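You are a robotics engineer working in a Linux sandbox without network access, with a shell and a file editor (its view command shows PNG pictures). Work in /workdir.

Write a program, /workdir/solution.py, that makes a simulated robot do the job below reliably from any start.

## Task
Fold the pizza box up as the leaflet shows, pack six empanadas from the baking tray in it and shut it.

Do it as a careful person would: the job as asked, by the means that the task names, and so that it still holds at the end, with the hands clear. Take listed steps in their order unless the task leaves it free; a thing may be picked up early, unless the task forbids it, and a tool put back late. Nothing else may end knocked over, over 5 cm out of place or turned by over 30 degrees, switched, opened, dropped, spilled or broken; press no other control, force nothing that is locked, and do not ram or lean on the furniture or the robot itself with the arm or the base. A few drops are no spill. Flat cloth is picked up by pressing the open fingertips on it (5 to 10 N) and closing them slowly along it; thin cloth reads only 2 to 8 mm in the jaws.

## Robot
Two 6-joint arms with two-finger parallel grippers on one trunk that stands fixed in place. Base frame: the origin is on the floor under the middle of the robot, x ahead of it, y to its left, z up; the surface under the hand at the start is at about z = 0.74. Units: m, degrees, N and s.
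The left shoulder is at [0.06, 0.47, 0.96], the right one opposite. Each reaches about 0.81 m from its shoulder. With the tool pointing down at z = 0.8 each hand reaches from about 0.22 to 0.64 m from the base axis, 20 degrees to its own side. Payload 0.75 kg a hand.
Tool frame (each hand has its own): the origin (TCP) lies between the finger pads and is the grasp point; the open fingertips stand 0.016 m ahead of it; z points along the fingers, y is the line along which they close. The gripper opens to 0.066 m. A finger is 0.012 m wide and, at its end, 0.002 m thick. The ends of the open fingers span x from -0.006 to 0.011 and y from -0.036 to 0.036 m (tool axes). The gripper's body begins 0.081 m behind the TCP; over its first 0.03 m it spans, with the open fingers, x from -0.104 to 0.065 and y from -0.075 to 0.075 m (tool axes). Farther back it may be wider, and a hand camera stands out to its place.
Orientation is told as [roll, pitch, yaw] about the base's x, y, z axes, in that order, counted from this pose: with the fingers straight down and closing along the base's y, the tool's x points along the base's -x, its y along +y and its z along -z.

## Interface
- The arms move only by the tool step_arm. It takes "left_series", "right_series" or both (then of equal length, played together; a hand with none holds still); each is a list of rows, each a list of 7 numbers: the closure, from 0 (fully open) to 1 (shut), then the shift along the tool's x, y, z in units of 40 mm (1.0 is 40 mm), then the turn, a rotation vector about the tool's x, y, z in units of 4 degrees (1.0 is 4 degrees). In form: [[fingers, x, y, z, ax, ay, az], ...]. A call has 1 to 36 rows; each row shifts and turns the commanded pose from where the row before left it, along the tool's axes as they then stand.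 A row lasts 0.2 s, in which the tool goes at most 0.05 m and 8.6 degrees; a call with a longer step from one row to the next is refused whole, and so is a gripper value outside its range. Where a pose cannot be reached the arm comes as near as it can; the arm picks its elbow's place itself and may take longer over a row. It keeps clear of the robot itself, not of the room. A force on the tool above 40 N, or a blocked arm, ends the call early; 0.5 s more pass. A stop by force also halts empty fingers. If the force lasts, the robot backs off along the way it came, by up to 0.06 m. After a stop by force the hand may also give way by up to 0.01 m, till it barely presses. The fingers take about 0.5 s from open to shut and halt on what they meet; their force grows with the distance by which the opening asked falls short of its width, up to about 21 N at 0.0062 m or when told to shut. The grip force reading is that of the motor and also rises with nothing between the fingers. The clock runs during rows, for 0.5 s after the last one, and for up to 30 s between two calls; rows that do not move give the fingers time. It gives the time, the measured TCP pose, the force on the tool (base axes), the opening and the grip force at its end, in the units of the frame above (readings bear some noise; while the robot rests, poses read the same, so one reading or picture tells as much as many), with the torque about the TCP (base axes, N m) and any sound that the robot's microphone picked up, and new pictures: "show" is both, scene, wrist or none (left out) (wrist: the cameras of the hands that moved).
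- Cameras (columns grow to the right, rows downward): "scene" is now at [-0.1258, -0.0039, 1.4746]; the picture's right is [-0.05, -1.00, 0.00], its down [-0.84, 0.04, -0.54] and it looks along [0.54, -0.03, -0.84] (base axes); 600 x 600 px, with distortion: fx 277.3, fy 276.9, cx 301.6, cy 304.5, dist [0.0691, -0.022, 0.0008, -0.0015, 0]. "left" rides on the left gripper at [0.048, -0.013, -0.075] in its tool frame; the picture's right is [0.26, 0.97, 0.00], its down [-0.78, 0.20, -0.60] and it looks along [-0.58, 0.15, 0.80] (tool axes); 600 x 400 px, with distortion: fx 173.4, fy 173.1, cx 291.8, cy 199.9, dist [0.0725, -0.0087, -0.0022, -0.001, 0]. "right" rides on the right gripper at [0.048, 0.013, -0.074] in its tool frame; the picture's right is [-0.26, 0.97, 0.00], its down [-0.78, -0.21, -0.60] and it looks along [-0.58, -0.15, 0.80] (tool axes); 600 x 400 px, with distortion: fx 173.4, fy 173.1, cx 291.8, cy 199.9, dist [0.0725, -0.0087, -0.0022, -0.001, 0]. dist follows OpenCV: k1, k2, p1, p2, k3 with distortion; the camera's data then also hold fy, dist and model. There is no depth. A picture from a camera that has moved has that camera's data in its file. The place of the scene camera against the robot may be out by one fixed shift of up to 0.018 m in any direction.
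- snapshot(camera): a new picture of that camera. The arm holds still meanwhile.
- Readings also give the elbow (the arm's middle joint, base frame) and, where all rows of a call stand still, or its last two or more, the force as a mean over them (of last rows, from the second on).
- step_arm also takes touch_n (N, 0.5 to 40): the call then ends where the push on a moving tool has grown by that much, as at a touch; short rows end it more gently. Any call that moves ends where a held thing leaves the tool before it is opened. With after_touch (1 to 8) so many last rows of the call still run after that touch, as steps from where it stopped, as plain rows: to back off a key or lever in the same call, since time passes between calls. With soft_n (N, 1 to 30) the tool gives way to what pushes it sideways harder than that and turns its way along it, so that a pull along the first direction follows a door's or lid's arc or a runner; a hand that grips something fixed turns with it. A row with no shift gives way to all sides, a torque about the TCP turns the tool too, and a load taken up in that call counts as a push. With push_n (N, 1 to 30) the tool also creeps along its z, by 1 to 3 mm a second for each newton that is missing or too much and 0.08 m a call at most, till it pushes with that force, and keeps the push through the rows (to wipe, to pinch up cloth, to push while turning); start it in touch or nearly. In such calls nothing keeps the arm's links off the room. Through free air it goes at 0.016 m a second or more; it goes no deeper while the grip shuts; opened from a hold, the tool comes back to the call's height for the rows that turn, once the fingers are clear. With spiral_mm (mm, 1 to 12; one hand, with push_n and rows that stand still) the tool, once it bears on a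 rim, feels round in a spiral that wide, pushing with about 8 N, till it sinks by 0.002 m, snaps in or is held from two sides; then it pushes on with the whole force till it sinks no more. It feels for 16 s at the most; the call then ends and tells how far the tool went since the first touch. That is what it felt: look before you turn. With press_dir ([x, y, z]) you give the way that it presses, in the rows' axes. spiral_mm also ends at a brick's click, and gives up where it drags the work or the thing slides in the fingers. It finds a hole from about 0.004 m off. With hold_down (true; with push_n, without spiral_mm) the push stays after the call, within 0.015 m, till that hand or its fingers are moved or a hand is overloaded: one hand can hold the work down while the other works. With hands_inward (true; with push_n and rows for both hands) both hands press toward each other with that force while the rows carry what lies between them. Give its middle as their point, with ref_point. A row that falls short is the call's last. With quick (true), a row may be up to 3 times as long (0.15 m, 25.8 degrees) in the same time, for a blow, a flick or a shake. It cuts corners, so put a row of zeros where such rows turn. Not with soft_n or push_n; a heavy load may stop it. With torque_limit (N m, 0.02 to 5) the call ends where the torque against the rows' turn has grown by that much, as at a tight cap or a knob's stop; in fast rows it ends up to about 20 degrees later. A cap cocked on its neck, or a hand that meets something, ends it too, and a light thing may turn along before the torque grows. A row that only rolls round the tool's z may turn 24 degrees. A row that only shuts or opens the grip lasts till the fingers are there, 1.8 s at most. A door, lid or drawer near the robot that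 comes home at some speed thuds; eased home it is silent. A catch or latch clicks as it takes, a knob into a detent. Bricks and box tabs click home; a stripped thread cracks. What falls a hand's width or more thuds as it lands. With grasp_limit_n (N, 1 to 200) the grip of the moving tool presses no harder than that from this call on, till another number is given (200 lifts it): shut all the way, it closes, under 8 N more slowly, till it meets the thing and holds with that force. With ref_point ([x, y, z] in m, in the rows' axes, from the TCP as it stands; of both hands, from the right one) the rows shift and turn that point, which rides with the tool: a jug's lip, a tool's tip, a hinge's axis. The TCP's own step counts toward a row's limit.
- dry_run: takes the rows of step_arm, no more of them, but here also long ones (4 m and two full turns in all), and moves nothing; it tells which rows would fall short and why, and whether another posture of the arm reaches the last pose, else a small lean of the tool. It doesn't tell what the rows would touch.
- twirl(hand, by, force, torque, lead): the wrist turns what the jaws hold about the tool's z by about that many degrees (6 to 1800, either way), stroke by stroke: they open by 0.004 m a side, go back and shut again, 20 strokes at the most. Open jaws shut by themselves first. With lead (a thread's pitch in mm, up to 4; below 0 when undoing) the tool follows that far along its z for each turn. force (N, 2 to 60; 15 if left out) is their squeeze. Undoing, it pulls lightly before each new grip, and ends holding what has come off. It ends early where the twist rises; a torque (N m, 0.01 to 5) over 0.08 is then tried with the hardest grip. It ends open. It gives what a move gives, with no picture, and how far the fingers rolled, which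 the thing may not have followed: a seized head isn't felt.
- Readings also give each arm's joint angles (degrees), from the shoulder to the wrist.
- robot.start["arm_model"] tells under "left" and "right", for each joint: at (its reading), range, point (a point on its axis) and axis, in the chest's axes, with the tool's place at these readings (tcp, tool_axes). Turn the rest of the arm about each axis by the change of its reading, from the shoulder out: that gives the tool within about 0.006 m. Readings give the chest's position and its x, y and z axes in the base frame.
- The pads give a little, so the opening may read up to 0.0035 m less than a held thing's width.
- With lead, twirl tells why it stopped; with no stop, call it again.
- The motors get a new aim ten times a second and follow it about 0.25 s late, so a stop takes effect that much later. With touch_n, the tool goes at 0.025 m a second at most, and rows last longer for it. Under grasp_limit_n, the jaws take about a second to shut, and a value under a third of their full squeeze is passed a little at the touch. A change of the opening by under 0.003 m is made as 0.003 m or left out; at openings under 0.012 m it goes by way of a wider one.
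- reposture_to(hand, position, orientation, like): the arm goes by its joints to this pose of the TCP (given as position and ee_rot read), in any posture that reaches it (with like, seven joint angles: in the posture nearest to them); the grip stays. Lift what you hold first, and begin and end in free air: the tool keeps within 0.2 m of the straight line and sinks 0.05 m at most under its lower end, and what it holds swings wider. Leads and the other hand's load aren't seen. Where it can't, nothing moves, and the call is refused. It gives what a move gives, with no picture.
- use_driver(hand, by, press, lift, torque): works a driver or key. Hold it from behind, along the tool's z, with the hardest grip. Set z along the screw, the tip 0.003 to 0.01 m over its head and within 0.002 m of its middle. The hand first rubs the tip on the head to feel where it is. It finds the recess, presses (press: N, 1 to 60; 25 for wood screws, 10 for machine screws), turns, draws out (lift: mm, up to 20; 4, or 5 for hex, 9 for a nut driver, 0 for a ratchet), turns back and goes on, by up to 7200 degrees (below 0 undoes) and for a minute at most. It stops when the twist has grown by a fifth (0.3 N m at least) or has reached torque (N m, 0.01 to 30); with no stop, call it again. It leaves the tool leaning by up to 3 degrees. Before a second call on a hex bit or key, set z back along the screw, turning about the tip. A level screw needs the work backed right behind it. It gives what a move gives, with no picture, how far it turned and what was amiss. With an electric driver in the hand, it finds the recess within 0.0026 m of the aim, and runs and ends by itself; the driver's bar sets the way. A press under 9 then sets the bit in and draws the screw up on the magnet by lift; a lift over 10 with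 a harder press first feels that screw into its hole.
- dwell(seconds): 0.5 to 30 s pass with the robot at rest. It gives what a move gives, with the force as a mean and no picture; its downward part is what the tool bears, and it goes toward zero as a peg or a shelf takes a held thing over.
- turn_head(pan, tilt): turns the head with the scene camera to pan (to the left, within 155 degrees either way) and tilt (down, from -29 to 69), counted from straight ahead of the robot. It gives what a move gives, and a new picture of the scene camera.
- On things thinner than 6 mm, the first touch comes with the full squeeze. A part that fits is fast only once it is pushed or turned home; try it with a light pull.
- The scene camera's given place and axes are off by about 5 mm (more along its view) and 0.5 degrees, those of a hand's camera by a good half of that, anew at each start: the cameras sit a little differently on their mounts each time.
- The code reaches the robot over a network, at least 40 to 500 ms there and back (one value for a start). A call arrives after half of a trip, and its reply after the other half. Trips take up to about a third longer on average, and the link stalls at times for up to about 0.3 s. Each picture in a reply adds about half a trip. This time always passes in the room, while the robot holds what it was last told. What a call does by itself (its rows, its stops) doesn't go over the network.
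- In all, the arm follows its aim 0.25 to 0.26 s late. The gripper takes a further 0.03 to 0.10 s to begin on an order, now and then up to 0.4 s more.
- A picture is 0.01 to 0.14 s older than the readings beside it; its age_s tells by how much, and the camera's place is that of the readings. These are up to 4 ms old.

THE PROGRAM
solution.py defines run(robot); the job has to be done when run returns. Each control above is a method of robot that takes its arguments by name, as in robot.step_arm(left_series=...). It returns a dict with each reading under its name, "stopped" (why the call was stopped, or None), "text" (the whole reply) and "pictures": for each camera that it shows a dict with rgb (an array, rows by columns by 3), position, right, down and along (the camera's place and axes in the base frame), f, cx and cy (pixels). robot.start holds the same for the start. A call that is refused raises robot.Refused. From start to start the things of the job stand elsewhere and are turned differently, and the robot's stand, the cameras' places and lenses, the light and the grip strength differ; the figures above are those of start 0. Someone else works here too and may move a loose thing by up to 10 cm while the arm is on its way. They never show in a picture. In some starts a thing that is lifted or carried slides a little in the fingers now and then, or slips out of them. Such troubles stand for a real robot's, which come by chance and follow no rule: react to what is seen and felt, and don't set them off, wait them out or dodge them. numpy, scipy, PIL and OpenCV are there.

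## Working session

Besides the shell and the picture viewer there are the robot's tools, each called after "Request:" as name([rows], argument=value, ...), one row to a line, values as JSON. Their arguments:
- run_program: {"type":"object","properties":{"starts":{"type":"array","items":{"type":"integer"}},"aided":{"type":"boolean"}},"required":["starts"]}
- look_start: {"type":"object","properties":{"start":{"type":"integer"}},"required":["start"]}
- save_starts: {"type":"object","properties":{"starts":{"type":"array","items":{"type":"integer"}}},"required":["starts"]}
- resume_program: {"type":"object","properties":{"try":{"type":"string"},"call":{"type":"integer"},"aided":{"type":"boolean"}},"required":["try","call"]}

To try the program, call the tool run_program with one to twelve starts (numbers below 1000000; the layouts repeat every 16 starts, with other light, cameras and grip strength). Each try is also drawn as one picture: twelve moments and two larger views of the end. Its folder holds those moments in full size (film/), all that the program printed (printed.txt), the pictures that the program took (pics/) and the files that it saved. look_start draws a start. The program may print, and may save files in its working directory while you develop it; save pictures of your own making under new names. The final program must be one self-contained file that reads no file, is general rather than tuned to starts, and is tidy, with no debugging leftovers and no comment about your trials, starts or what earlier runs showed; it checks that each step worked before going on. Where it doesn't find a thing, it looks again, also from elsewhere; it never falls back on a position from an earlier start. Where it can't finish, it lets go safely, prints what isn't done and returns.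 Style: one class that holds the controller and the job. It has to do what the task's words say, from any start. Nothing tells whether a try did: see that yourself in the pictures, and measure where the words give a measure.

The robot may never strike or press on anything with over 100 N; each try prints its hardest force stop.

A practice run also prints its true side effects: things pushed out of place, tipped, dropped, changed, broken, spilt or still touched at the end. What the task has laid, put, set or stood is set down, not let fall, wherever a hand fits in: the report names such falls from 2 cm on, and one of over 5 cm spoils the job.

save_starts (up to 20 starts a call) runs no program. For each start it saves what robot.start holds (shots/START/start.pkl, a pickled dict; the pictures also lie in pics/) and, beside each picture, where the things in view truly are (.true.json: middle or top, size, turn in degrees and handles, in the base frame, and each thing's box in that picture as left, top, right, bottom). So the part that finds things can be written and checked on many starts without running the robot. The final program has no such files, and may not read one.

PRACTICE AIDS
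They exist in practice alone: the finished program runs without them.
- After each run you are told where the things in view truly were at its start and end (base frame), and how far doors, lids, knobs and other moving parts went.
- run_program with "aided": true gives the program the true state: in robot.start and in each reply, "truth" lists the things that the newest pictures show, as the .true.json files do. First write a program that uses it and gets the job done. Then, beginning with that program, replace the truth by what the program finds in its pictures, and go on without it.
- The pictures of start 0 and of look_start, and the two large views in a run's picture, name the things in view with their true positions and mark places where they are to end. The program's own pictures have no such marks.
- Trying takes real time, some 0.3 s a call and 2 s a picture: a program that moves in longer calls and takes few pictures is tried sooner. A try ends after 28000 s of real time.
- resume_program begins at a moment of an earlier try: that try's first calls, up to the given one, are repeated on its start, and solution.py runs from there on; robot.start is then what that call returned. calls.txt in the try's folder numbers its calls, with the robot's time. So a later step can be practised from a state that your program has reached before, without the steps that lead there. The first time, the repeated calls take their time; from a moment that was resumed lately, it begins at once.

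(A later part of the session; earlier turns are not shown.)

```bash
cd /workdir; sed -n 1,135p src/b_see.py
```

```text
# ---- the blank: each panel's parent and outline (mm, anticlockwise, its first edge the crease)
def blank():
    panels = {'base': (None, [(-106.5, -112), (106.5, -112), (106.5, 111.3), (-106.5, 111.3)]),
              'front': ('base', [(-107.5, 111.3), (107.5, 111.3), (107.5, 160), (-107.5, 160)]),
              'top': ('front', [(-106, 160), (106, 160), (106, 167), (-106, 167)]),
              'inner': ('top', [(-103, 167), (103, 167), (102, 214.8), (-102, 214.8)]),
              'back': ('base', [(106.5, -112), (-106.5, -112), (-106.5, -162.5), (106.5, -162.5)]),
              'lid': ('back', [(101, -162.5), (-101, -162.5), (-101, -372), (101, -372)]),
              'flap': ('lid', [(97, -372), (-97, -372), (-86, -414), (86, -414)])}
    paired = {'side': ('base', [(106.5, 108), (106.5, -109), (156, -109), (156, 108)]),
              'front ear': ('side', [(109.3, 108), (154, 108), (154, 147), (143.2, 168), (109.3, 168)]),
              'back ear': ('side', [(154, -109), (109.8, -109), (109.8, -164.8), (143, -164.8), (154, -146)]),
              'wing': ('lid', [(101, -169), (101, -367), (143, -351), (143, -213), (135, -194), (122, -177.5),
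                               (112, -171)])}
    for name, (parent, outline) in paired.items():
        for s in (1, -1):
            order = outline if s > 0 else outline[1::-1] + outline[:1:-1]
            panels[name, s] = ((parent, s) if parent in paired else parent), [(s * x, y) for x, y in order]
    return {k: (parent, np.c_[np.array(o) / 1000, np.zeros(len(o))]) for k, (parent, o) in panels.items()}


PANELS = blank()
NAMES = list(PANELS)
PARENT = np.array([NAMES.index(p) if p else 0 for p, _ in PANELS.values()])
CREASE = np.array([o[0] for _, o in PANELS.values()])
AXIS = np.array([unit(o[1] - o[0]) for _, o in PANELS.values()])
CROSS = np.cross(np.eye(3)[None], AXIS[:, None])


def outlines():
    """Points along the panels' edges, and each panel's edges as lines with the inside below zero."""
    points, lines = [], np.zeros((len(NAMES), 7, 3))
    for i, (_, outline) in enumerate(PANELS.values()):
        for j, (a, b) in enumerate(zip(outline, np.roll(outline, -1, 0))):
            along, length = unit(b - a), np.linalg.norm(b - a)
            out = np.cross(along, Z)
            lines[i, j] = out[0], out[1], -out @ a
            shared = any(PARENT[k] == i and AXIS[k] @ along < -0.999 and abs((CREASE[k] - a) @ out) < 0.001
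                         for k in range(1, len(NAMES)))
            if not shared and length > 0.01:
                points += [np.r_[i, j == 0, a + along * d, along, out] for d in np.arange(0.004, length - 0.003, 0.006)]
    points = np.array(points)
    points[(points[:, 3] > 0.2147) & (abs(abs(points[:, 2]) - 0.059) < 0.017), 3] += 0.0031
    return points[:, 0].astype(int), points[:, 1] > 0, points[:, 2:5], points[:, 5:8], points[:, 8:], lines


OWNER, FOLD, SPOT, ALONG, OUT, LINES = outlines()

# The estimate: the box (x, y, yaw, height), its creases, the joints' offsets, and for each camera
# its lasting error and that of one picture.
ANGLE = {name: 3 + i for i, name in enumerate(NAMES) if i}
OFFSET = {'left': slice(18, 24), 'right': slice(24, 30)}
MOUNT = {'left': slice(30, 36), 'right': slice(36, 42), 'scene': slice(42, 48)}
JITTER = {'left': slice(48, 54), 'right': slice(54, 60), 'scene': slice(60, 66)}
# Views of the flat blank: the hand's place on it, its lean outward and aside, and its yaw.
VIEWS = {'right': [(-0.02, -0.14, 0.24, -20, 10, -20), (-0.1, -0.22, 0.24, -10, -20, 80), (0.02, -0.32, 0.1, 0, 40, 80),
                   (-0.04, -0.18, 0.1, 20, 40, 70), (0.06, -0.16, 0.1, -20, -40, 70), (-0.1, 0.02, 0.1, -20, -10, -20),
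                   (0.04, -0.02, 0.1, 40, -40, -30), (-0.08, -0.14, 0.18, 40, -20, -90), (0.1, -0.2, 0.18, 30, 40, -90),
                   (-0.04, -0.32, 0.14, -20, 40, -30)],
         'left': [(0.02, 0.2, 0.24, 10, -20, -70), (-0.02, 0, 0.24, 40, -20, 80), (-0.1, 0.02, 0.14, 20, 40, 80),
                  (0, 0.12, 0.08, 20, -40, 90), (-0.08, 0.22, 0.08, -10, -30, 50), (-0.08, 0.22, 0.14, 40, -30, 30),
                  (-0.1, 0.12, 0.14, 10, 40, -20), (0.04, 0.18, 0.1, 10, -30, -90), (-0.04, 0.2, 0.1, -20, -30, -50),
                  (0.04, 0.24, 0.08, 40, -40, -40)]}
AREA, CELL = np.array([[0.05, 0.85], [-0.75, 0.65]]), 0.002


def placed(x):
    """Each panel's turn and shift from the flat blank to the base frame."""
    a = x[3:18, None, None]
    turns = np.eye(3) + np.sin(a) * CROSS + (1 - np.cos(a)) * CROSS @ CROSS
    R, t = [spin(2, x[2])], [np.array([x[0], x[1], TABLE + CARD / 2 + x[3]])]
    for H, c, k in zip(turns[1:], CREASE[1:], PARENT[1:]):
        t.append(t[k] + R[k] @ (c - H @ c))
        R.append(R[k] @ H)
    return np.array(R), np.array(t)


def prepare(name, picture, pose=None, cast=0.0):
    """A picture with its camera's data (against the tool, if on a hand) and the layers in which edges are sought."""
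    rgb = (picture['rgb'] * np.exp([-cast / 2, 0, cast / 2])).astype(np.float32)
    p, R = np.array(picture['position']), np.array([picture[k] for k in ('right', 'down', 'along')]).T
    if pose:
        p, R = pose[1].T @ (p - pose[0]), pose[1].T @ R
    grey = cv2.GaussianBlur(rgb.mean(2), (0, 0), 0.7)
    r, g, b = np.log(cv2.GaussianBlur(rgb, (0, 0), 1.0) + 4).transpose(2, 0, 1)
    hidden = cv2.dilate((r - b < np.interp(grey, [30, 60, 90, 150, 170], [0.9, 0.45, 0.22, 0.1, -1])).astype(np.uint8), np.ones((3, 3)))
    hidden = cv2.morphologyEx(hidden, cv2.MORPH_OPEN, np.ones((7, 7)))
    return dict(picture, name=name, p=p, R=R, q=ik(name, *pose) if pose else None, warm=r - b,
                layers=np.dstack([np.log(grey + 8), g - (r + b) / 2, 1 - hidden]).astype(np.float32))


def camera(view, x):
    error = x[MOUNT[view['name']]] + x[JITTER[view['name']]]
    p, R = view['p'] + error[:3], cv2.Rodrigues(error[3:])[0] @ view['R']
    if view['q'] is None:
        return p, R
    P, T = fk(view['name'], view['q'] + x[OFFSET[view['name']]])
    return P + T @ p, T @ R


def project(view, x, points):
    p, R = camera(view, x)
    c = (points - p) @ R
    u, v = c[:, :2].T / np.maximum(c[:, 2], 1e-3)
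    k1, k2, p1, p2 = view['dist'][:4]
    r = np.minimum(u * u + v * v, 5)
    g = 1 + k1 * r + k2 * r * r
    return np.c_[view['f'] * (u * g + 2 * p1 * u * v + p2 * (r + 2 * u * u)) + view['cx'],
                 view['fy'] * (v * g + p1 * (r + 2 * v * v) + 2 * p2 * u * v) + view['cy']]


def trace(view, x, reach=4):
    """The edges that a view should show, and how much like an edge the picture is across each (half pixels)."""
    R, t = placed(x)
    eye, own = camera(view, x)[0], R[OWNER]
    sight = eye - np.einsum('nij,nj->ni', own, SPOT) - t[OWNER]
    local = np.einsum('nji,nj->ni', own, sight)
    face, other = local[:, 2], np.einsum('ni,ni->n', R[PARENT[OWNER], :, 2], sight)
    bent = x[3 + OWNER]
    inside = (face > 0) & (other > 0)
    across = np.where(inside, np.tan(np.minimum(bent, 2) / 2), -np.sin(bent / 2)) * FOLD
    up = np.where(FOLD, np.where(inside, 1, -np.cos(bent / 2)), -np.sign(face * (local * OUT).sum(1)))
    spots = SPOT + CARD / 2 * (up[:, None] * Z - across[:, None] * OUT)
    points = np.einsum('nij,nj->ni', own, spots) + t[OWNER]
    start, way = np.einsum('kji,kj->ki', R, eye - t), np.einsum('kji,nj->nki', R, points - eye)
    depth = -start[:, 2] / np.where(way[..., 2] == 0, 1e-9, way[..., 2])
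    hit = start + way * depth[..., None] + Z
    hit = (np.einsum('nki,kei->nke', hit, LINES) <= 0).all(2) & (depth > 0) & (OWNER[:, None] != np.arange(len(R)))
    alone = ~(hit & (depth > 1)).any(1) & ~(FOLD & (face * other > 0))
    spots[:, 2] = np.where(FOLD | alone | (own[:, 2, 2] > 0.99), spots[:, 2], np.sign(face) * CARD / 2)
    points = np.einsum('nij,nj->ni', own, spots) + t[OWNER]
    uv = project(view, x, points)
    along = project(view, x, points + np.einsum('nij,nj->ni', own, ALONG) * 1e-4) - uv
```

```bash
cd /workdir; cat src/h_pack.py; sed -n '/^== 7/,/^== 8/p' runs/088_start102/log.txt | cut -c1-260
```

```text
    # ---- the empanadas
    def stock(self, h):
        """The empanadas that the head sees outside the box, and how many of them cover a part of its floor."""
        self.look()
        (c, B), mask = self.box(), crust(self.view('scene'), self.x)
        outside = [e for e in pastries(mask)
                   if np.linalg.norm((e[0] - shoulder(h))[:2]) < 0.72 and max(abs((e[0] - c) @ B)) > 0.105]
        dough = (np.argwhere(mask) * CELL + AREA[:, 0] - c[:2]) @ B[:2, :2]
        return outside, lambda middle, half: (abs(dough - middle) < half).all(1).sum() * CELL ** 2 / 0.00207

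    def take(self, h, place, along, lean):
        """Grips an empanada softly across its width; gives the tool point that stands for its foot, or None."""
        t = np.array([0, 0, 0.012])

        def pose(z):
            u = along if along @ (place - shoulder(h)) > 0 else -along
            poses = [at(place + Z * (self.x[3] + 0.0095 + 0.007 * np.sin(np.radians(a))),
                        rot(np.cross(u, Z), a) @ tool(-Z, np.cross(Z, u)), t) for a in (lean, lean - 10, lean + 12, lean + 24)]
            p, R = next((p for p in poses if all(reachable(h, (p[0] + Z * k, p[1])) for k in (0, 0.12))), poses[0])
            return p + Z * z, R
        for k in range(5):
            self.over(h, pose(0.07), 0.87, WIDE)
            near = [e for e in pastries(crust(self.view(h), self.x)) if np.linalg.norm(e[0] - place) < 0.04]
            if not near:
                return None
            old, (place, along) = place, min(near, key=lambda e: np.linalg.norm(e[0] - place))
            if k and np.linalg.norm(place - old) < 0.005:
                break
        self.spotted(place, along)
        self.go(h, pose(0.035), jaws=0.058)
        self.settle(h, tries=2)
        self.go(h, pose(0), step=0.012)
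        self.settle(h, tries=1)
        self.grip(h, 0, grasp_limit_n=4)
        self.show('got', h)
        foot = (place + Z * (self.x[3] + 0.004) - self.pose(h)[0]) @ self.pose(h)[1]
        if 0.028 < self.width(h) < 0.047:
            self.taken = h, pose(0)
        else:
            self.grip(h, 0.058)
        self.rise(h, 0.83)
        return foot if self.jaws[h] < 0.015 < self.width(h) else None

    def put(self, h, foot, x, y, lean):
        """Sets the held empanada down in the box, lengthwise; tells whether it was still in the fingers."""
        def pose(z):
            u = self.box()[1] @ -Y
            return at(self.spot(x, y, z + CARD), rot(np.cross(u, Z), lean) @ tool(-Z, np.cross(Z, u)), foot)
        self.hover(h, lambda: pose(0.07), z=0.83, jaws=None)
        if self.width(h) < 0.015:
            return False
        self.go(h, pose(0.02))
        self.settle(h, tries=1)
        self.go(h, pose(0), step=0.008)
        self.settle(h, tries=1)
        self.show('set', h)
        self.grip(h, min(WIDE, self.width(h) + 0.013))
        self.taken = None
        self.rise(h, 0.84)
        return True
== 7 t=1279.2
L59 t1285 0.78 (345 0 -0.2) e(-4 2 -0) top=98[90] inner=93[89] back=16[0] s+=94[90] fe-=85[90]
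    got l tip (27 328 6) err (-0 0 -0) F (-4 2 3) w36.0/0 g8 stock 6/0.0 emp(375 328) d(3 1 -1)
L60 t1304 l0.66 (349 -1 -0.1) e(0 0 -0) top=98[90] inner=93[89] fe-=85[90]
    set l tip (57 -44 7) err (1 -1 2) F (8 -9 -2) w36.6/0 g3
L61 t1317 0.76 (346 0 -0.1) e(-3 1 -0) top=98[90] inner=93[89] s+=94[90] fe-=85[90]
    got l tip (2 259 4) err (0 2 -2) F (2 -1 2) w36.3/0 g5 stock 5/1.0 emp(350 257) d(3 2 1)
L62 t1334 l0.74 (348 1 -0.1) e(-1 2 -0) top=98[90] inner=93[89] fe-=84[90]
    set l tip (4 -41 5) err (3 2 2) F (-4 9 6) w36.3/0 g4
L63 t1348 0.75 (342 -1 -0.5) e(-2 2 -1) top=98[90] inner=93[89] s+=94[90] fe-=85[90]
    got l tip (113 304 8) err (1 1 1) F (6 -2 0) w36.6/0 g5 stock 4/2.0 emp(457 301) d(4 2 3)
L64 t1367 l0.67 (343 -0 -0.5) e(-1 2 -1) top=98[90] inner=93[89] s+=94[90] fe-=85[90]
    set l tip (-52 -45 8) err (0 0 1) F (-4 8 3) w36.3/0 g4
L65 t1381 0.79 (342 -0 -0.5) e(-2 2 -1) top=98[90] inner=93[89] s+=94[90] fe-=85[90]
    got l tip (86 228 6) err (2 0 -0) F (-7 4 4) w36.6/0 g4 stock 3/2.9 emp(429 226) d(1 -1 4)
L66 t1400 l0.65 (344 -3 -0.5) e(0 -1 -1) top=98[90] inner=93[89] fe-=85[90]
    set l tip (57 35 5) err (-0 0 0) F (11 -13 -4) w36.6/0 g4
L67 t1412 0.77 (342 -0 -0.5) e(-2 2 -1) top=98[90] inner=93[89] s+=94[90] fe-=85[90]
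    got l tip (190 274 3) err (-2 2 -3) F (-1 1 3) w36.6/0 g3 stock 2/3.9 emp(538 269) d(3 -2 -2)
L68 t1431 l0.67 (344 1 -0.5) e(0 3 -1) top=98[90] inner=93[89] fe-=85[90] w-=89[93]
    set l tip (2 38 3) err (1 -1 1) F (-8 9 5) w36.9/0 g3
L69 t1444 0.75 (343 -3 -0.5) e(-1 2 -0) top=98[90] inner=93[89] s+=94[90] fe-=85[90] w-=89[93]
    got l tip (170 203 7) err (2 -2 1) F (-8 5 2) w36.3/0 g4 stock 1/4.9 emp(514 200) d(4 1 2)
    >>['slip']
L70 t1465 l0.67 (345 -2 -0.5) e(1 2 -1) top=98[90] inner=93[89] fe-=85[90] w-=89[93]
L71 t1472 0.74 (343 -3 -0.5) e(-1 1 -1) top=98[90] inner=93[89] s+=94[90] fe-=85[90] w-=89[93]
    stock 0/4.9
L72 t1476 0.76 (342 -1 -0.6) e(-2 3 -1) top=98[90] inner=93[89] s+=95[90] fe-=85[90]
    stock 0/4.9
L73 t1479 0.75 (343 -5 -0.4) e(-1 -1 -0) top=98[90] inner=93[89] s+=96[90] fe-=85[90]
    stock 0/4.9
L74 t1482 0.74 (343 -3 -0.6) e(-1 1 -1) top=98[90] inner=93[89] s+=96[90] fe-=85[90]
    stock 0/4.9
L75 t1485 0.77 (342 -1 -0.6) e(-2 3 -1) top=98[90] inner=93[89] s+=96[90]
    stock 0/4.9
L76 t1488 0.77 (343 -5 -0.5) e(-1 -1 -0) top=98[90] inner=93[89] s+=96[90] fe-=85[90]
    got l tip (103 155 4) err (-2 -1 -3) F (-0 2 3) w37.2/0 g3 stock 1/4.9 emp(452 150) d(1 -2 2)
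L77 t1511 l0.58 (346 -13 -2.8) e(3 2 -1) top=98[88] s+=96[90] fe-=85[90]
L78 t1517 0.72 (342 -15 -2.4) e(-1 -1 -0) top=98[88] s+=96[90] fe-=85[90]
    stock 0/4.9
L79 t1520 0.76 (340 -11 -2.5) e(-2 3 -1) top=98[88] s+=96[90] fe-=85[90]
    stock 0/4.9
L80 t1524 0.73 (342 -15 -2.4) e(-1 -0 -0) top=98[88] s+=96[90] fe-=85[90]
    stock 0/4.9
L81 t1527 0.77 (341 -13 -2.5) e(-2 1 -0) top=98[88] s+=96[90] fe-=85[90]
    stock 0/4.9
L82 t1530 0.80 (340 -11 -2.5) e(-3 3 -1) top=98[88] s+=96[90] fe-=85[90]
    stock 0/4.9
L83 t1533 0.76 (342 -15 -2.4) e(-1 -0 -0) top=99[88] s+=96[90] fe-=85[90] w+=102[98]
    stock 0/4.9
L84 t1536 0.77 (341 -13 -2.5) e(-2 1 -0) top=99[88] s+=96[90] fe-=85[90] w+=103[98]
    stock 0/4.9
L85 t1539 0.78 (340 -11 -2.6) e(-3 3 -1) top=99[88] s+=96[90] fe-=85[90] w+=103[98]
GIVEUP pack the empanadas not all six are in the box pack
    stock 0/4.9
L86 t1548 0.76 (341 -14 -2.4) e(-1 -0 -0) top=99[88] s+=96[90] fe-=85[90] w+=103[98]
    stock 0/4.9
L87 t1552 0.81 (340 -11 -2.5) e(-3 3 -1) top=99[88] s+=96[90] fe-=85[90] w+=103[98]
    stock 0/4.9
L88 t1555 0.76 (341 -14 -2.4) e(-2 -0 -0) top=99[88] s+=96[90] fe-=85[90] w+=103[98]
    stock 0/4.9
L89 t1558 0.79 (340 -13 -2.4) e(-2 2 -0) top=99[88] s+=97[90] fe-=85[90] w+=104[98]
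    stock 0/4.8
L90 t1561 0.80 (340 -11 -2.5) e(-3 3 -1) top=99[88] s+=97[90] w+=104[98]
    stock 0/4.9
L91 t1564 0.74 (341 -14 -2.4) e(-2 0 -0) top=99[88] s+=96[90] w+=104[98]
    stock 0/4.9
L92 t1567 0.80 (340 -12 -2.5) e(-2 2 -0) top=99[88] s+=96[90] w+=104[98]
    stock 0/4.9
L93 t1570 0.80 (340 -11 -2.6) e(-3 4 -1) top=99[88] s+=96[90] w+=104[98]
    stock 0/4.9
L94 t1573 0.78 (341 -14 -2.5) e(-2 0 -0) top=99[88] s+=96[90] w+=104[98]
    stock 0/4.9
L95 t1576 0.77 (341 -13 -2.5) e(-2 2 -0) top=99[88] s+=96[90] w+=104[98]
    stock 0/4.8
L96 t1579 0.79 (340 -11 -2.5) e(-3 4 -1) top=99[88] s+=96[90] w+=104[98]
    stock 0/4.9
L97 t1582 0.76 (341 -14 -2.4) e(-2 0 -0) top=99[88] s+=96[90] w+=104[98]
    stock 0/4.9
L98 t1585 0.80 (340 -12 -2.5) e(-2 2 -0) top=99[88] s+=96[90] w+=104[98]
    stock 0/4.9
L99 t1588 0.80 (340 -11 -2.5) e(-3 4 -1) top=99[88] s+=96[90] w+=104[98]
    stock 0/4.9
L100 t1591 0.78 (341 -14 -2.4) e(-2 0 -0) top=99[88] s+=96[90] w+=104[98]
    stock 0/4.9
L101 t1594 0.80 (340 -13 -2.5) e(-2 2 -0) top=99[88] s+=96[90] w+=104[98]
    stock 0/4.9
L102 t1597 0.78 (340 -11 -2.6) e(-3 4 -1) top=99[88] s+=96[90] w+=104[98]
    stock 0/4.9
L103 t1600 0.79 (341 -14 -2.4) e(-2 0 -0) top=99[88] s+=96[90] w+=104[98]
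    stock 0/4.9
L104 t1603 0.80 (340 -12 -2.5) e(-2 2 -0) top=99[88] s+=96[90] w+=104[98]
    stock 0/4.9
L105 t1606 0.79 (340 -11 -2.5) e(-3 4 -1) top=98[88] s+=96[90] w+=104[98] w-=89[93]
GIVEUP pack the empanadas not all six are in the box pack
    stock 0/4.9
```

```bash
cd /workdir; cat src/e_fold.py; sed -n '/^== 5/,/^== 6/p' runs/088_start100/log.txt | cut -c1-200 | head -70
```

```text
    # ---- creasing with one hand: one finger pins the card inside the crease, the other turns the panel up
    def hinge(self, name, along):
        """A place on a crease that lies on the table, the way out, the panel's width, the inner finger and the tool's lean."""
        B, i = self.box()[1], NAMES.index(name)
        out = np.cross(Z, AXIS[i])
        across = B @ (Y if abs(out[1]) > 0.5 else -X)
        K, n = self.spot(*(abs(out) * CREASE[i] + abs(AXIS[i]) * along)), B @ out
        length = (PANELS['inner' if name == 'top' else name][1] @ out).max() - CREASE[i] @ out
        return K, n, length, -np.sign(n @ across), lambda a: rot(np.cross(n, Z), a) @ tool(-Z, across)

    def bear(self, h, P, R, t, force, aside=0, **options):
        """A move that keeps the tool point t pressed on P with about that force."""
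        self.press(h, at(P, R, t), load=(Z * force + aside, t), **options)
        P[2] = self.point(h, t)[2]

    def press(self, h, pose, **options):
        """A move that goes on when card slides out of the fingers."""
        for _ in range(3):
            if self.go(h, pose, **options) or 'left the tool' not in self.why:
                break

    def away(self, h, side, lean):
        """Lets the panel go, and stands the hand up before it leaves the card, in which a leaning fingertip can catch."""
        t, wide, R = tip(side, self.width(h)), tip(side, WIDE), self.aim[h][1]
        P = self.point(h, t)
        self.press(h, at(P, R, t), load=(Z * 7, t), rows=2)
        half = lean(0.45 * np.degrees(np.arccos(min(1, -R[2, 2]))))
        self.press(h, at(P, half, wide), load=(Z * 6, wide), jaws=[WIDE], step=0.004, turn=3, rows=3)
        self.press(h, at(P, lean(-1), wide), load=(Z * 8, wide), turn=4)
        self.pinched = P, lean(-1), wide
        self.go(h, at(P + Z * 0.07, lean(0), wide))

    def free(self, h):
        """Rocks the fingertip where it last stood, in case the blank still clings to it."""
        P, R, t = self.pinched
        self.go(h, at(P + Z * 0.06, R, t), at(P, R, t), step=0.012)
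        for a in (15, -15, 0):
            self.press(h, at(P, rot(R[:, 1], a) @ R, t), load=(Z * 10, t), turn=4)
        self.rise(h, 0.83)

    def lift(self, h, name, along):
        """Starts a crease: the outer pad takes the cut edge up by friction."""
        K, n, length, side, lean = self.hinge(name, along)
        inner, outer, E, level, force = tip(side, WIDE), tip(-side, WIDE), K + n * (length + 0.004), -2.3, 25.5 + 2.5 * (n[0] + n[1])
        self.go(h, at(E + Z * 0.01, lean(-7), outer), jaws=WIDE)
        self.settle(h, tries=2)
        self.go(h, at(E - Z * 0.001, lean(-7), outer), load=(Z * 3, outer), step=0.004)
        E = np.r_[E[:2], self.point(h, outer)[2]] - n * 0.007
        self.go(h, at(E, lean(-7), outer), load=(Z * 2, outer), step=0.003)
        P = E - n * WIDE + Z * CARD
        self.go(h, at(P, lean(level - 0.3), inner), load=(Z * 10, inner * [1, 0.3, 1]), turn=1.5)
        P = self.point(h, inner)
        self.bear(h, P, lean(level), inner, force, rows=2)
        for _ in range(3):
            w = self.width(h) - 0.002
            self.bear(h, P, lean(level), tip(side, w), force, n * 6, jaws=w - 0.004, rows=2)
            if self.width(h) > w - 0.002:
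                break
        d, reached = max(self.width(h) - length, 0.004), 0
        self.note('d%.0f' % (d * 1000))
        for a, squeeze in ((2, 6), (5, 7), (9, 8), (13, 8), (18, 8), (24, 8), (31, 7), (38, 6)):
            w = d * np.cos(np.radians(a)) + np.sqrt(length ** 2 - (d * np.sin(np.radians(a))) ** 2)
            P -= n * 0.001
            self.bear(h, P, lean(level + a), tip(side, w), force, n * 7, jaws=w - squeeze / 1000, turn=2, rows=2)
            self.trail(h, a, w, P, n, side)
            if self.width(h) < w - squeeze / 1000 + 0.001:
                break
            reached, force = a, min(38, force + np.clip(34.5 - np.linalg.norm(self.force(h)), -2, 2))
        self.probe(h, name)
        self.away(h, side, lean)
        return reached * 1.25

    def bend(self, h, name, along, top):
        """Takes a started crease further, the hand leaning over with the panel's edge."""
        K, n, length, side, lean = self.hinge(name, along)
        start = self.angle(name)
        force, aside, first = np.interp(start, [10, 40], [24, 20]), np.interp(start, [10, 40], [3, 1]), min(0, start / 7.5 - 2.7)
        reach = rim(length, 0, min(start, 25) if name == 'flap' else start, 0)[0]
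        d = min(length * 0.92, WIDE - 0.004 - reach)
        w = min(WIDE, d + reach + 0.007)
        P = self.pin(h, K - n * d, lean(first), tip(side, w), length * np.sin(np.radians(start)), force)
        d = (K - P) @ n
        up = rim(length, d, start, first)[1]
        for a in (first, 6, 15, 25, 35, 45)[:5 + (start > 16)]:
            angles = np.arange(a - 5, a + 90, 0.25)
            angle = min(top, angles[np.argmin([abs(rim(length, d, b, a)[1] - up) for b in angles])])
            w, squeeze = span(length, d, angle, a), np.interp(angle - a, [10, 20, 35, 60], [0.008, 0.0065, 0.004, 0.002])
            self.bear(h, P, lean(a), tip(side, w), force, n * aside, jaws=[w - squeeze], turn=2.5, rows=3)
        while 90 < angle < top and rim(length, d, min(top, angle + 12), 45)[0] > 0.002:
            angle = min(top, angle + 12)
            w = span(length, d, angle, 45)
            self.press(h, at(P, lean(45), tip(side, w)), load=(Z * force, tip(side, w)), jaws=[max(0, w - 0.003)], rows=3)
        # Near the end a side wall's ears bear on the blank and lever the hand up.
        raised = lambda: self.point(h, tip(side, self.width(h)))[2] - P[2]
        while angle > 155 and raised() > 0.0015 and force < 32 and np.linalg.norm(self.force(h)) < 33:
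            self.note('r%.1f/F%.0f' % (raised() * 1000, np.linalg.norm(self.force(h))))
            force += 4
            self.press(h, at(P, lean(45), tip(side, w)), load=(Z * force, tip(side, w)), jaws=[w - 0.005], rows=3)
        self.note('r%.1f' % (raised() * 1000))
        angle -= max(0, raised()) * 1600 * (angle > 155)
        self.trail(h, angle, w, P, n, side)
        self.probe(h, name)
        self.away(h, side, lean)
        return angle

    def flatten(self, h, name, along, top):
        """Lays a standing panel over inward, so that it springs back to upright."""
        K, n, length, side, lean = self.hinge(name, along)
        start = self.angle(name)
        d = min(length + 0.003, WIDE - 0.004 - rim(length, 0, start, 0)[0])
        P = self.pin(h, K - n * d, lean(0), tip(side, WIDE), length, 22)
        d = (K - P) @ n
        for angle in np.r_[start + 3, np.arange(100, top - 5, 15), top]:
            u, v = rim(min(length - 0.012, d - 0.008), d, angle, 0)
            v = max(v + 0.001, 0.001)
            a = min(38, np.degrees(np.arctan2(v, u))) if angle > 90 else 20
            w = max(np.hypot(u, v), span(length, d, angle, a)) if angle < 90 + a else np.hypot(u, v)
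            self.bear(h, P, lean(a), tip(side, w), 22, jaws=[min(WIDE, w - 0.001)],
                      turn=3, rows=2)
            self.trail(h, angle, w, P, n, side)
        self.probe(h, name)
        self.away(h, side, lean)
        return top

    def pin(self, h, P, R, t, clear, force):
        """Sets the inner fingertip down on the card at P and presses; gives where it has come to stand."""
        self.go(h, at(P + Z * max(0.012, clear + 0.008), R, t), jaws=2 * abs(t[1]))
        self.settle(h, tries=2)
        self.go(h, at(P + Z * 0.008, R, t), at(P + Z * 0.002, R, t), load=(Z * 5, t), step=0.006)
        P = self.point(h, t)
        self.bear(h, P, R, t, force, rows=2)
        return P

    def drag(self, home, where):
        """Slides the box till its point `where` is at home, with fingertips pressed on it; to turn it takes both hands."""
        start, helper = self.spot(*where, 0), (0, 0.15 if self.angle('front') < 5 else 0.05, 35)
        shift, turn = np.r_[home + where - start[:2], 0], -self.x[2]

        def carried(pose, part=1):
            T = spin(2, turn * part)
            return start + shift * part + T @ (pose[0] - start), T @ pose[1]

        def fits(h, pose):
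            return all(p[0] > 0.29 and reachable(h, (p + (p - shoulder(h)) * [0.03, 0.03, 0], R))
                       for p, R in (pose, carried(pose)))
        if abs(turn) < 0.06 or not fits('left', self.pinning('left', *helper, 0)):
            turn = 0
        places = [(0, -0.25), (-0.04, -0.25), (-0.04, -0.32), (0.05, -0.2), (0, -0.05), (0.04, -0.05), (0.04, 0.03)]
        poses = [at(self.spot(*place, 0), self.box()[1] @ R) for place in places[:4 if turn else 7]
                 for R in (DOWN, tool(-Z, -X))]
        poses, (p0, R0) = [pose for pose in poses if fits('right', pose)], self.aim['right']
        if not poses:
            raise GiveUp('the box is out of reach')
        p, R = min(poses, key=lambda pose: np.linalg.norm(pose[0] - p0) - np.trace(pose[1].T @ R0))
        self.over('right', (p + Z * 0.015, R), jaws=0.06)
        self.go('right', (p + Z * 0.002, R), load=(Z * 6, tip()), step=0.005)
        self.go('right', at(self.point('right', tip()), R), load=(Z * 13, tip()), rows=2)
        if turn:
            self.pin_box('left', *helper)
        begin = {h: at(self.point(h, tip()), self.aim[h][1]) for h in ('right', 'left')[:1 + bool(turn)]}
        moves = {h: carried(pose)[0] - pose[0] for h, pose in begin.items()}
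        parts = np.linspace(0, 1, int(max(map(np.linalg.norm, moves.values())) / 0.008) + 3)[1:]
        self.play({h: self.lay(h, [carried(pose, part) for part in parts],
                               load=(Z * 13 + moves[h] * 5 / (np.linalg.norm(moves[h]) + 0.002), tip()))
                   for h, pose in begin.items()})
        for h in begin:
            self.settle(h, 0.004, 2)
            self.show('dragged', h)
        self.x[:2], self.x[2] = carried(self.box())[0][:2], self.x[2] + turn
        self.rise('right', 0.83)
        if turn:
            self.park('left')

    def astray(self, home, where, slack=0):
        off = self.spot(*where, 0)[:2] - where - home
        return abs(self.x[2]) > 0.085 or (abs(off - slack / 2) > np.abs(slack) / 2 + np.array([0.012, 0.015])).any()

    def bring(self, x, y):
        home, where = np.array([x, y]), np.zeros(2)
        for _ in range(6):
            if not self.astray(home, where):
                return
            self.drag(home, where)
            self.look('right')
        raise GiveUp('the box does not slide into place')

    def crease(self, name, along, want, home):
        """Folds a panel up until it stays at about that angle by itself."""
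        parts, (c, B) = ('top', 'inner') if name == 'top' else (name,), self.box()
        where, home = ((self.hinge(name, along)[0] - c) @ B)[:2], np.array(home)

        def above():
            K, n, length, side, lean = self.hinge(name, along)
            return at(K + n * (length * np.cos(self.x[ANGLE[name]]) - 0.04) + Z * 0.08, lean(0))
        h, guesses, top, folds = 'right', (), 12 + want / 0.61, 0
        for _ in range(40):
            self.over(h, nearest(h, above()), jaws=WIDE)
            if not self.look(h, guesses=guesses):
                if guesses:
                    self.free(h)
                self.hover(h, above, guesses)
            start, guesses = sum(map(self.angle, parts)), ()
            if start > want - (3 if want < 70 else 4 * folds - 3):
                return
            if self.astray(home, where, -0.05 * self.hinge(name, along)[1][:2]):
                self.drag(home, where)
                continue
            if start < 8:
                most = self.lift(h, name, along)
            elif start < 72 or name[0] != 'wing':
                most = self.bend(h, name, along, 160 if name[0] == 'side' else min(top, 149))
                folds += (name[0] == 'side') * np.interp(most, [138, 140, 155, 157], [0, 0.3, 0.3, 1])
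            else:
                most, top, folds = self.flatten(h, name, along, min(top + 13, 172)), top + 4, folds + 1
            if name[0] == 'side' and most > 150:
                self.x[[ANGLE[ear, name[1]] for ear in ('front ear', 'back ear')]] = np.radians(min(3 * (148 - most), -10))
            angle = max(start, 0.6 * (most - 12 * len(parts)))
            for part in parts:
                guesses = self.expect(part, *np.array([angle, 0, min(105, angle + 15)]) / len(parts))
            guesses = [dict.fromkeys(parts, *guess.values()) for guess in guesses]
        raise GiveUp(f'a crease does not fold: {name}')
== 5 t=909.9
L36 t914 r0.69 (362 -95 1.3) e(-0 0 0) s+=95[90]
    dragged r tip (-11 -203 4) err (2 -2 0) F (-8 -12 25) w59.8/60 g0
L37 t930 r0.71 (386 -48 1.4) e(-1 0 0) top=92[87] s+=96[90]
    d18 2:0/16/32,36 5:-1/32/30,35 >>['FORCE'] 9:-10/0/2,5 [0 3,1]
L38 t956 r0.68 (389 -46 1.8) e(-1 -0 1) top=92[87] s+=96[90] w-=1[0]
    d16 2:0/20/31,35 5:-3/14/28,33 9:-3/12/31,36 13:-8/0/24,28 [0 1,0]
L39 t979 r0.71 (388 -44 2.1) e(-1 1 0) top=92[87] s+=97[90] w-=1[0]
    d18 >>['FORCE'] 2:0/2/0,2 5:-9/0/28,32 [1 3,0]
L40 t1004 r0.69 (392 -43 2.8) e(-1 -0 1) top=93[87] s+=96[90] w-=1[1]
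    d19 >>['FORCE'] 2:-0/0/0,4 5:-9/0/25,28 [2 5,-1]
L41 t1028 r0.69 (397 -43 2.9) e(-1 -0 1) top=93[87] s+=96[90] w-=1[1]
    d17 2:-0/16/34,38 5:-6/3/28,32 9:-8/0/28,31 [0 1,1]
L42 t1051 r0.68 (399 -42 3.1) e(-1 0 0) top=93[87] s+=96[90] w-=1[0]
    d21 2:-1/19/27,31 5:-5/3/27,30 9:-6/9/28,31 13:-10/0/30,32 [0 2,1]
L43 t1074 r0.70 (400 -41 3.8) e(-1 0 1) top=93[87] s+=96[90] w-=1[0]
    d19 2:-0/19/32,37 5:-1/20/34,40 9:-10/0/24,28 [0 1,1]
L44 t1096 r0.69 (402 -40 4.3) e(-1 -0 0) top=93[87] s+=96[90] w-=5[0]
    d18 2:0/19/34,39 5:-0/32/31,36 9:-10/0/24,26 [0 2,1]
L45 t1118 r0.69 (404 -39 5.1) e(-1 1 0) top=93[87] s+=96[90] w-=5[0]
    hold l tip (5 43 6) err (-1 -3 -5) F (-4 0 13) w0.0/0 g26
    dragged r tip (-75 -255 4) err (1 -0 -0) F (8 3 3) w60.5/60 g2
    dragged l tip (2 35 4) err (3 3 -3) F (10 -8 4) w0.0/0 g26
L46 t1153 r0.72 (396 -43 1.4) e(-2 -1 0) top=93[87] s+=96[90] w-=5[0]
    d22 2:0/19/30,33 5:-4/10/32,37 9:-4/9/26,30 13:-8/0/26,28 [0 2,1]
L47 t1176 r0.68 (397 -45 2.0) e(-1 0 -0) top=93[87] s+=96[90] w-=4[0]
    d22 2:-0/19/28,31 5:-5/6/34,38 9:-8/0/27,30 [0 1,1]
L48 t1198 r0.68 (398 -44 2.1) e(-1 1 0) top=93[87] s+=96[90] w-=1[0]
    >>['FORCE'] d19 2:-6/0/24,27 [2 4,0]
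L49 t1221 r0.69 (403 -44 2.9) e(-0 0 -0) top=94[87] s+=96[90] w-=6[1]
    d22 2:-0/16/32,36 >>['FORCE'] 5:-1/0/-2,7 9:-9/0/18,21 [0 4,1]
L50 t1246 r0.67 (406 -43 3.3) e(-1 0 0) top=94[87] s+=96[90] w-=4[0]
    d23 2:0/16/29,33 5:-4/10/29,32 9:-4/8/34,38 13:-9/0/26,29 [0 2,1]
L51 t1269 r0.67 (409 -41 4.1) e(-1 -0 0) top=94[87] s+=96[90] w-=4[0]
    d19 >>['FORCE'] 2:0/1/0,4 5:-8/0/26,29 [1 8,0]
L52 t1293 r0.68 (416 -41 3.8) e(-1 0 1) top=94[87] s+=96[90] w-=5[1]
    d21 2:-3/10/26,29 5:-3/9/28,31 9:-3/14/31,35 13:-9/0/27,30 [1 -0,-1]
L53 t1316 r0.69 (415 -43 2.9) e(-1 -0 1) top=94[87] s+=96[90] w-=5[1]
    d20 2:-0/20/31,35 5:-3/13/33,37 9:-3/12/27,33 13:-9/0/21,24 [2 0,0]
L54 t1340 r0.68 (414 -42 2.5) e(-0 0 1) top=94[87] s+=96[90] w-=5[2]
    >>['FORCE'] d17 2:-0/16/22,27 5:-5/7/20,24 9:-5/6/24,28 13:-5/4/30,35 18:-6/7/28,32 24:-6/4/32,37 31:-6/0/29,33 38:-8/0/23,28 [23 4,8]
L55 t1376 r0.72 (417 -33 7.9) e(-1 0 1) top=94[87] s+=96[90] w-=23[23]
    hold l tip (2 45 8) err (-0 -0 -3) F (-5 3 12) w0.0/0 g26
    dragged r tip (-100 -256 3) err (0 0 -0) F (9 4 -0) w60.5/60 g1
    dragged l tip (-10 35 4) err (5 6 -4) F (8 -3 4) w0.0/0 g26
L56 t1412 r0.72 (400 -42 1.2) e(-1 -1 0) top=94[87] s+=96[90]
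    >>['slip'] >>['FORCE'] r1.4 149:-1/0/23,25 [43 5,9]
L57 t1450 r0.66 (402 -32 6.1) e(-2 -0 0) top=94[87] s+=96[90] w-=43[37]
    hold l tip (6 42 5) err (-1 -3 -6) F (-3 1 14) w0.0/0 g26
    dragged r tip (-78 -261 3) err (-0 0 -0) F (8 2 5) w59.2/60 g0
    dragged l tip (6 28 4) err (5 4 -1) F (12 -9 7) w0.0/0 g26
L58 t1487 r0.67 (394 -43 1.0) e(-1 -1 -0) top=94[87] s+=96[90] w-=43[37]
    r1.2 149:-4/0/22,24 [147 -0,1]
L59 t1517 r0.66 (393 -43 1.4) e(-1 0 0) top=94[87] s+=95[90] w-=82[83]
    85:-3/0/26,27 100:-2/0/23,23 115:-3/0/24,25 130:-3/0/24,26 145:-2/0/22,23 160:-2/0/19,19 169:-3/0/18,18 [166 1,-0]
L60 t1549 r0.71 (395 -44 1.0) e(0 -1 1) top=94[87] s+=95[90] w-=101[95]
L61 t1556 r0.67 (394 -43 0.9) e(-1 0 1) top=94[87] w-=101[95]
    dragged r tip (36 -197 4) err (2 -3 0) F (12 4 6) w59.2/60 g0
L62 t1571 r0.65 (382 -44 -0.2) e(-1 -0 1) top=94[87] w-=101[95]
    d22 2:-0/19/21,29 5:-5/5/24,31 9:-10/0/25,30 [0 -0,1]
L63 t1592 r0.64 (380 -43 -0.9) e(-1 0 0) top=94[87] w+=-0[0] w-=101[95]
    d23 2:-0/16/20,27 5:-6/3/22,29 [8 -2,1]
L64 t1612 r0.68 (376 -41 -1.9) e(-1 -0 0) top=94[87] w+=0[0] w-=101[95]
    d23 2:-0/16/20,26 5:-4/9/22,28 9:-9/0/24,29 [0 -3,0]
L65 t1635 r0.70 (370 -41 -3.6) e(-1 0 0) top=94[87] w+=6[0] w-=100[95]
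    d23 2:0/16/20,25 5:-5/6/20,26 9:-9/0/22,27 [0 -5,1]
L66 t1656 r0.64 (362 -39 -5.4) e(-2 1 1) top=94[87] be-=96[92] w+=5[0] w-=100[95]
    hold l tip (2 46 10) err (-0 1 -2) F (-5 5 8) w0.0/0 g26
    dragged r tip (87 -194 3) err (-2 2 -1) F (-18 -6 21) w58.0/60 g0
    dragged l tip (12 44 5) err (-9 -2 -5) F (2 -9 -2) w0.0/0 g25
```

```bash
cd /workdir; sed -n '/^== 5/,/^== 6/p' runs/088_start100/log.txt | cut -c1-150 | sed -n '70,140p' | grep -v -E 'dragged|hold l'; awk '$2>1445 && $2<1515' runs/088_start102/calls.txt | cut -c1-170; ls runs/088_start102/pics | tail -90 | head -60 | tr '\n' ' '
```

```text
L67 t1692 r0.69 (384 -30 0.0) e(-2 1 0) top=94[87] w+=5[0] w-=100[95]
    d23 2:-0/16/22,28 5:-4/9/23,29 9:-10/0/24,29 [0 -2,-1]
L68 t1714 r0.69 (380 -29 -1.0) e(-2 1 0) top=94[87] be-=96[91] w+=4[0] w-=99[95]
    >>['FORCE'] d16 2:-3/8/14,20 5:-3/8/15,21 9:-4/15/17,22 13:-9/0/19,22 [0 -9,0]
L69 t1741 r0.68 (368 -28 -2.4) e(-1 1 1) top=95[87] be-=96[91] w+=5[0] w-=99[95]
    >>['FORCE'] d14 2:-3/10/15,20 5:-3/13/17,22 9:-3/12/19,23 13:-8/0/21,25 [0 -11,-1]
L70 t1769 r0.68 (356 -28 -3.7) e(-1 -0 0) top=95[87] be-=96[91] w+=5[0]
    d23 2:-0/16/22,29 >>['FORCE'] 5:-6/4/-2,3 9:-9/0/16,20 [1 -5,1]
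L71 t1793 r0.67 (350 -27 -5.4) e(-1 0 1) top=95[87] be-=96[91] w+=5[1]
L72 t1830 r0.73 (386 -29 0.0) e(-1 -0 0) top=95[87] be-=96[91]
    d23 2:-0/16/22,29 5:-4/8/23,30 9:-4/12/23,32 13:-9/0/26,31 [0 -2,0]
L73 t1853 r0.73 (382 -29 -1.0) e(-1 0 -0) top=95[87] be-=96[91] w+=1[0]
    d23 2:0/16/21,28 5:-4/9/23,29 9:-10/0/25,29 [0 -4,1]
L74 t1875 r0.70 (374 -27 -2.6) e(-2 -0 0) top=95[87] be-=96[91] w+=1[0]
    d21 2:-0/19/20,27 5:-6/4/23,29 9:-6/8/25,31 13:-6/7/23,30 18:-6/4/24,32 24:-6/6/25,33 31:-9/0/23,28 [16 -5,0]
L75 t1903 r0.73 (368 -26 -3.2) e(-1 1 1) top=95[87] be-=96[91] w+=5[16]
    d19 2:-0/15/20,26 5:-6/3/22,28 [28 -2,-2]
L76 t1924 r0.73 (363 -27 -3.8) e(-2 1 0) top=95[87] be-=96[91] w+=4[17]
    d21 2:-3/10/20,24 5:-3/8/18,25 9:-4/13/20,26 13:-5/9/21,28 18:-6/4/22,28 24:-7/2/21,28 31:-7/0/21,26 [68 -7,-2]
L77 t1953 r0.62 (352 -26 -5.2) e(-2 2 -0) top=95[87] be-=95[91] w+=11[34]
L78 t1989 r0.73 (386 -28 -0.2) e(-2 1 -0) top=95[87] be-=96[91] w+=10[34]
    r1.7 63:-6/0/10,14 [79 2,-2]
L79 t2012 r0.71 (384 -29 -0.6) e(-2 0 0) top=95[87] be-=95[91] w+=40[42]
    r1.0 149:-3/0/24,25 [150 -1,-1]
L80 t2046 r0.70 (380 -29 -1.7) e(-1 1 0) top=95[87] w+=88[88]
    91:-3/0/11,13 100:-2/0/15,16 115:-3/0/24,24 130:-3/0/24,25 145:-2/0/20,21 160:-2/0/10,10 169:-1/0/19,20 [165 0,-2]
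L81 t2075 r0.72 (376 -31 -2.4) e(-1 0 1) top=95[87] inner=88[92] w+=97[94]
L82 t2083 r0.70 (375 -32 -2.5) e(-2 -1 1) top=95[87]
    d21 2:-1/19/27,30 5:-5/7/32,35 9:-5/9/36,39 13:-5/7/30,34 18:-5/10/32,36 24:-5/6/28,31 31:-5/7/29,32 38:-5/1/31,34 [57 2,2]
L83 t2113 r0.71 (376 -29 -2.6) e(-1 0 0) top=95[87] flap=23[27]
    r1.9 107:-4/0/30,31 [110 0,-1]
L84 t2141 r0.70 (374 -32 -2.7) e(-2 -1 0) top=96[87] flap=62[61] w-=90[94]
   
== 6 t=2140.7
1120 1448.6 s step_arm
1121 1449.7 s step_arm
1122 1449.8 s snapshot
1123 1450.8 s step_arm
1124 1450.9 s snapshot
1125 1452.1 s step_arm
1126 1453.0 s step_arm
1127 1453.8 s step_arm
1128 1455.0 s step_arm
1129 1456.1 s step_arm
1130 1458.5 s step_arm
1131 1460.0 s step_arm
1132 1463.1 s step_arm
1133 1464.9 s step_arm
1134 1465.1 s snapshot
1135 1465.3 s snapshot
1136 1466.9 s step_arm
1137 1467.8 s reposture_to
1138 1472.5 s step_arm
1139 1472.6 s snapshot
1140 1473.0 s snapshot
1141 1474.6 s turn_head
1142 1475.5 s step_arm
1143 1475.7 s snapshot
1144 1476.0 s snapshot
1145 1477.8 s turn_head
1146 1478.7 s step_arm
1147 1478.8 s snapshot
1148 1479.2 s snapshot
1149 1480.7 s turn_head
1150 1481.7 s step_arm
1151 1481.8 s snapshot
1152 1482.2 s snapshot
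1153 1483.7 s turn_head
1154 1484.7 s step_arm
1155 1484.8 s snapshot
1156 1485.2 s snapshot
1157 1486.9 s turn_head
1158 1487.9 s step_arm
1159 1488.0 s snapshot
1160 1488.4 s snapshot
1161 1491.6 s step_arm
1162 1492.7 s step_arm
1163 1492.8 s snapshot
1164 1494.2 s step_arm
1165 1494.3 s snapshot
1166 1495.5 s step_arm
1167 1496.3 s step_arm
1168 1497.2 s step_arm
1169 1498.4 s step_arm
1170 1499.3 s step_arm
1171 1504.9 s step_arm
1172 1506.5 s step_arm
1173 1510.1 s step_arm
1174 1510.9 s step_arm
1175 1511.1 s snapshot
1176 1511.3 s snapshot
1177 1512.9 s step_arm
718_scene.json 718_scene.png 719_right.json 719_right.png 732_right.json 732_right.png 740_scene.json 740_scene.png 741_right.json 741_right.png 745_scene.json 745_scene.png 746_right.json 746_right.png 758_scene.json 758_scene.png 759_right.json 759_right.png 775_right.json 775_right.png 781_scene.json 781_scene.png 782_right.json 782_right.png 797_right.json 797_right.png 805_scene.json 805_scene.png 806_right.json 806_right.png 818_right.json 818_right.png 824_scene.json 824_scene.png 825_right.json 825_right.png 829_scene.json 829_scene.png 830_right.json 830_right.png 842_scene.json 842_scene.png 843_right.json 843_right.png 856_scene.json 856_scene.png 857_right.json 857_right.png 874_right.json 874_right.png 884_scene.json 884_scene.png 885_right.json 885_right.png 897_right.json 897_right.png 905_scene.json 905_scene.png 906_right.json 906_right.png 
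```

```bash
cd /workdir; ls runs/088_start102; ls runs/088_start102/pics/*.png | sed 's/.*\///' | sort -n | tail -110 | head -50 | tr '\n' ' '; echo; cat runs/088_start102/printed.txt | tail -20 | cut -c1-400; ls runs/088_start102/film
```

```text
calls.txt
film
film.png
log.txt
looks.pkl
pics
printed.txt
solution.py
states.json
1155_scene.png 1158_left.png 1160_left.png 1170_scene.png 1171_left.png 1175_scene.png 1176_scene.png 1177_scene.png 1179_scene.png 1180_scene.png 1181_scene.png 1183_scene.png 1184_scene.png 1185_scene.png 1187_scene.png 1188_scene.png 1189_scene.png 1191_scene.png 1192_scene.png 1193_scene.png 1195_scene.png 1196_scene.png 1199_left.png 1201_left.png 1211_scene.png 1212_left.png 1215_scene.png 1216_scene.png 1217_scene.png 1219_scene.png 1220_scene.png 1221_scene.png 1223_scene.png 1224_scene.png 1225_scene.png 1227_scene.png 1228_scene.png 1229_scene.png 1231_scene.png 1232_scene.png 1233_scene.png 1235_scene.png 1236_scene.png 1237_scene.png 1239_scene.png 1240_scene.png 1241_scene.png 1243_scene.png 1244_scene.png 1245_scene.png 
00_0s.png
01_1484s.png
02_1549s.png
03_1561s.png
04_1574s.png
05_1582s.png
06_1588s.png
07_1592s.png
08_1598s.png
09_1602s.png
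10_1607s.png
11_1614s.png
```

```bash
cd /workdir; python3 - <<'E'
from PIL import Image
d='runs/088_start102/pics/'
names=['1160_left','1171_left','1175_scene','1196_scene','1199_left','1201_left','1212_left','1215_scene']
W=Image.new('RGB',(1800,1200))
for i,n in enumerate(names):
    im=Image.open(d+n+'.png').convert('RGB')
    if 'scene' in n: im=im.crop((100,100,400,300)).resize((600,400),Image.LANCZOS)
    W.paste(im,(i%3*600,i//3*400))
W.save('pics/p102.png')
E
```

```text
(no output)
```

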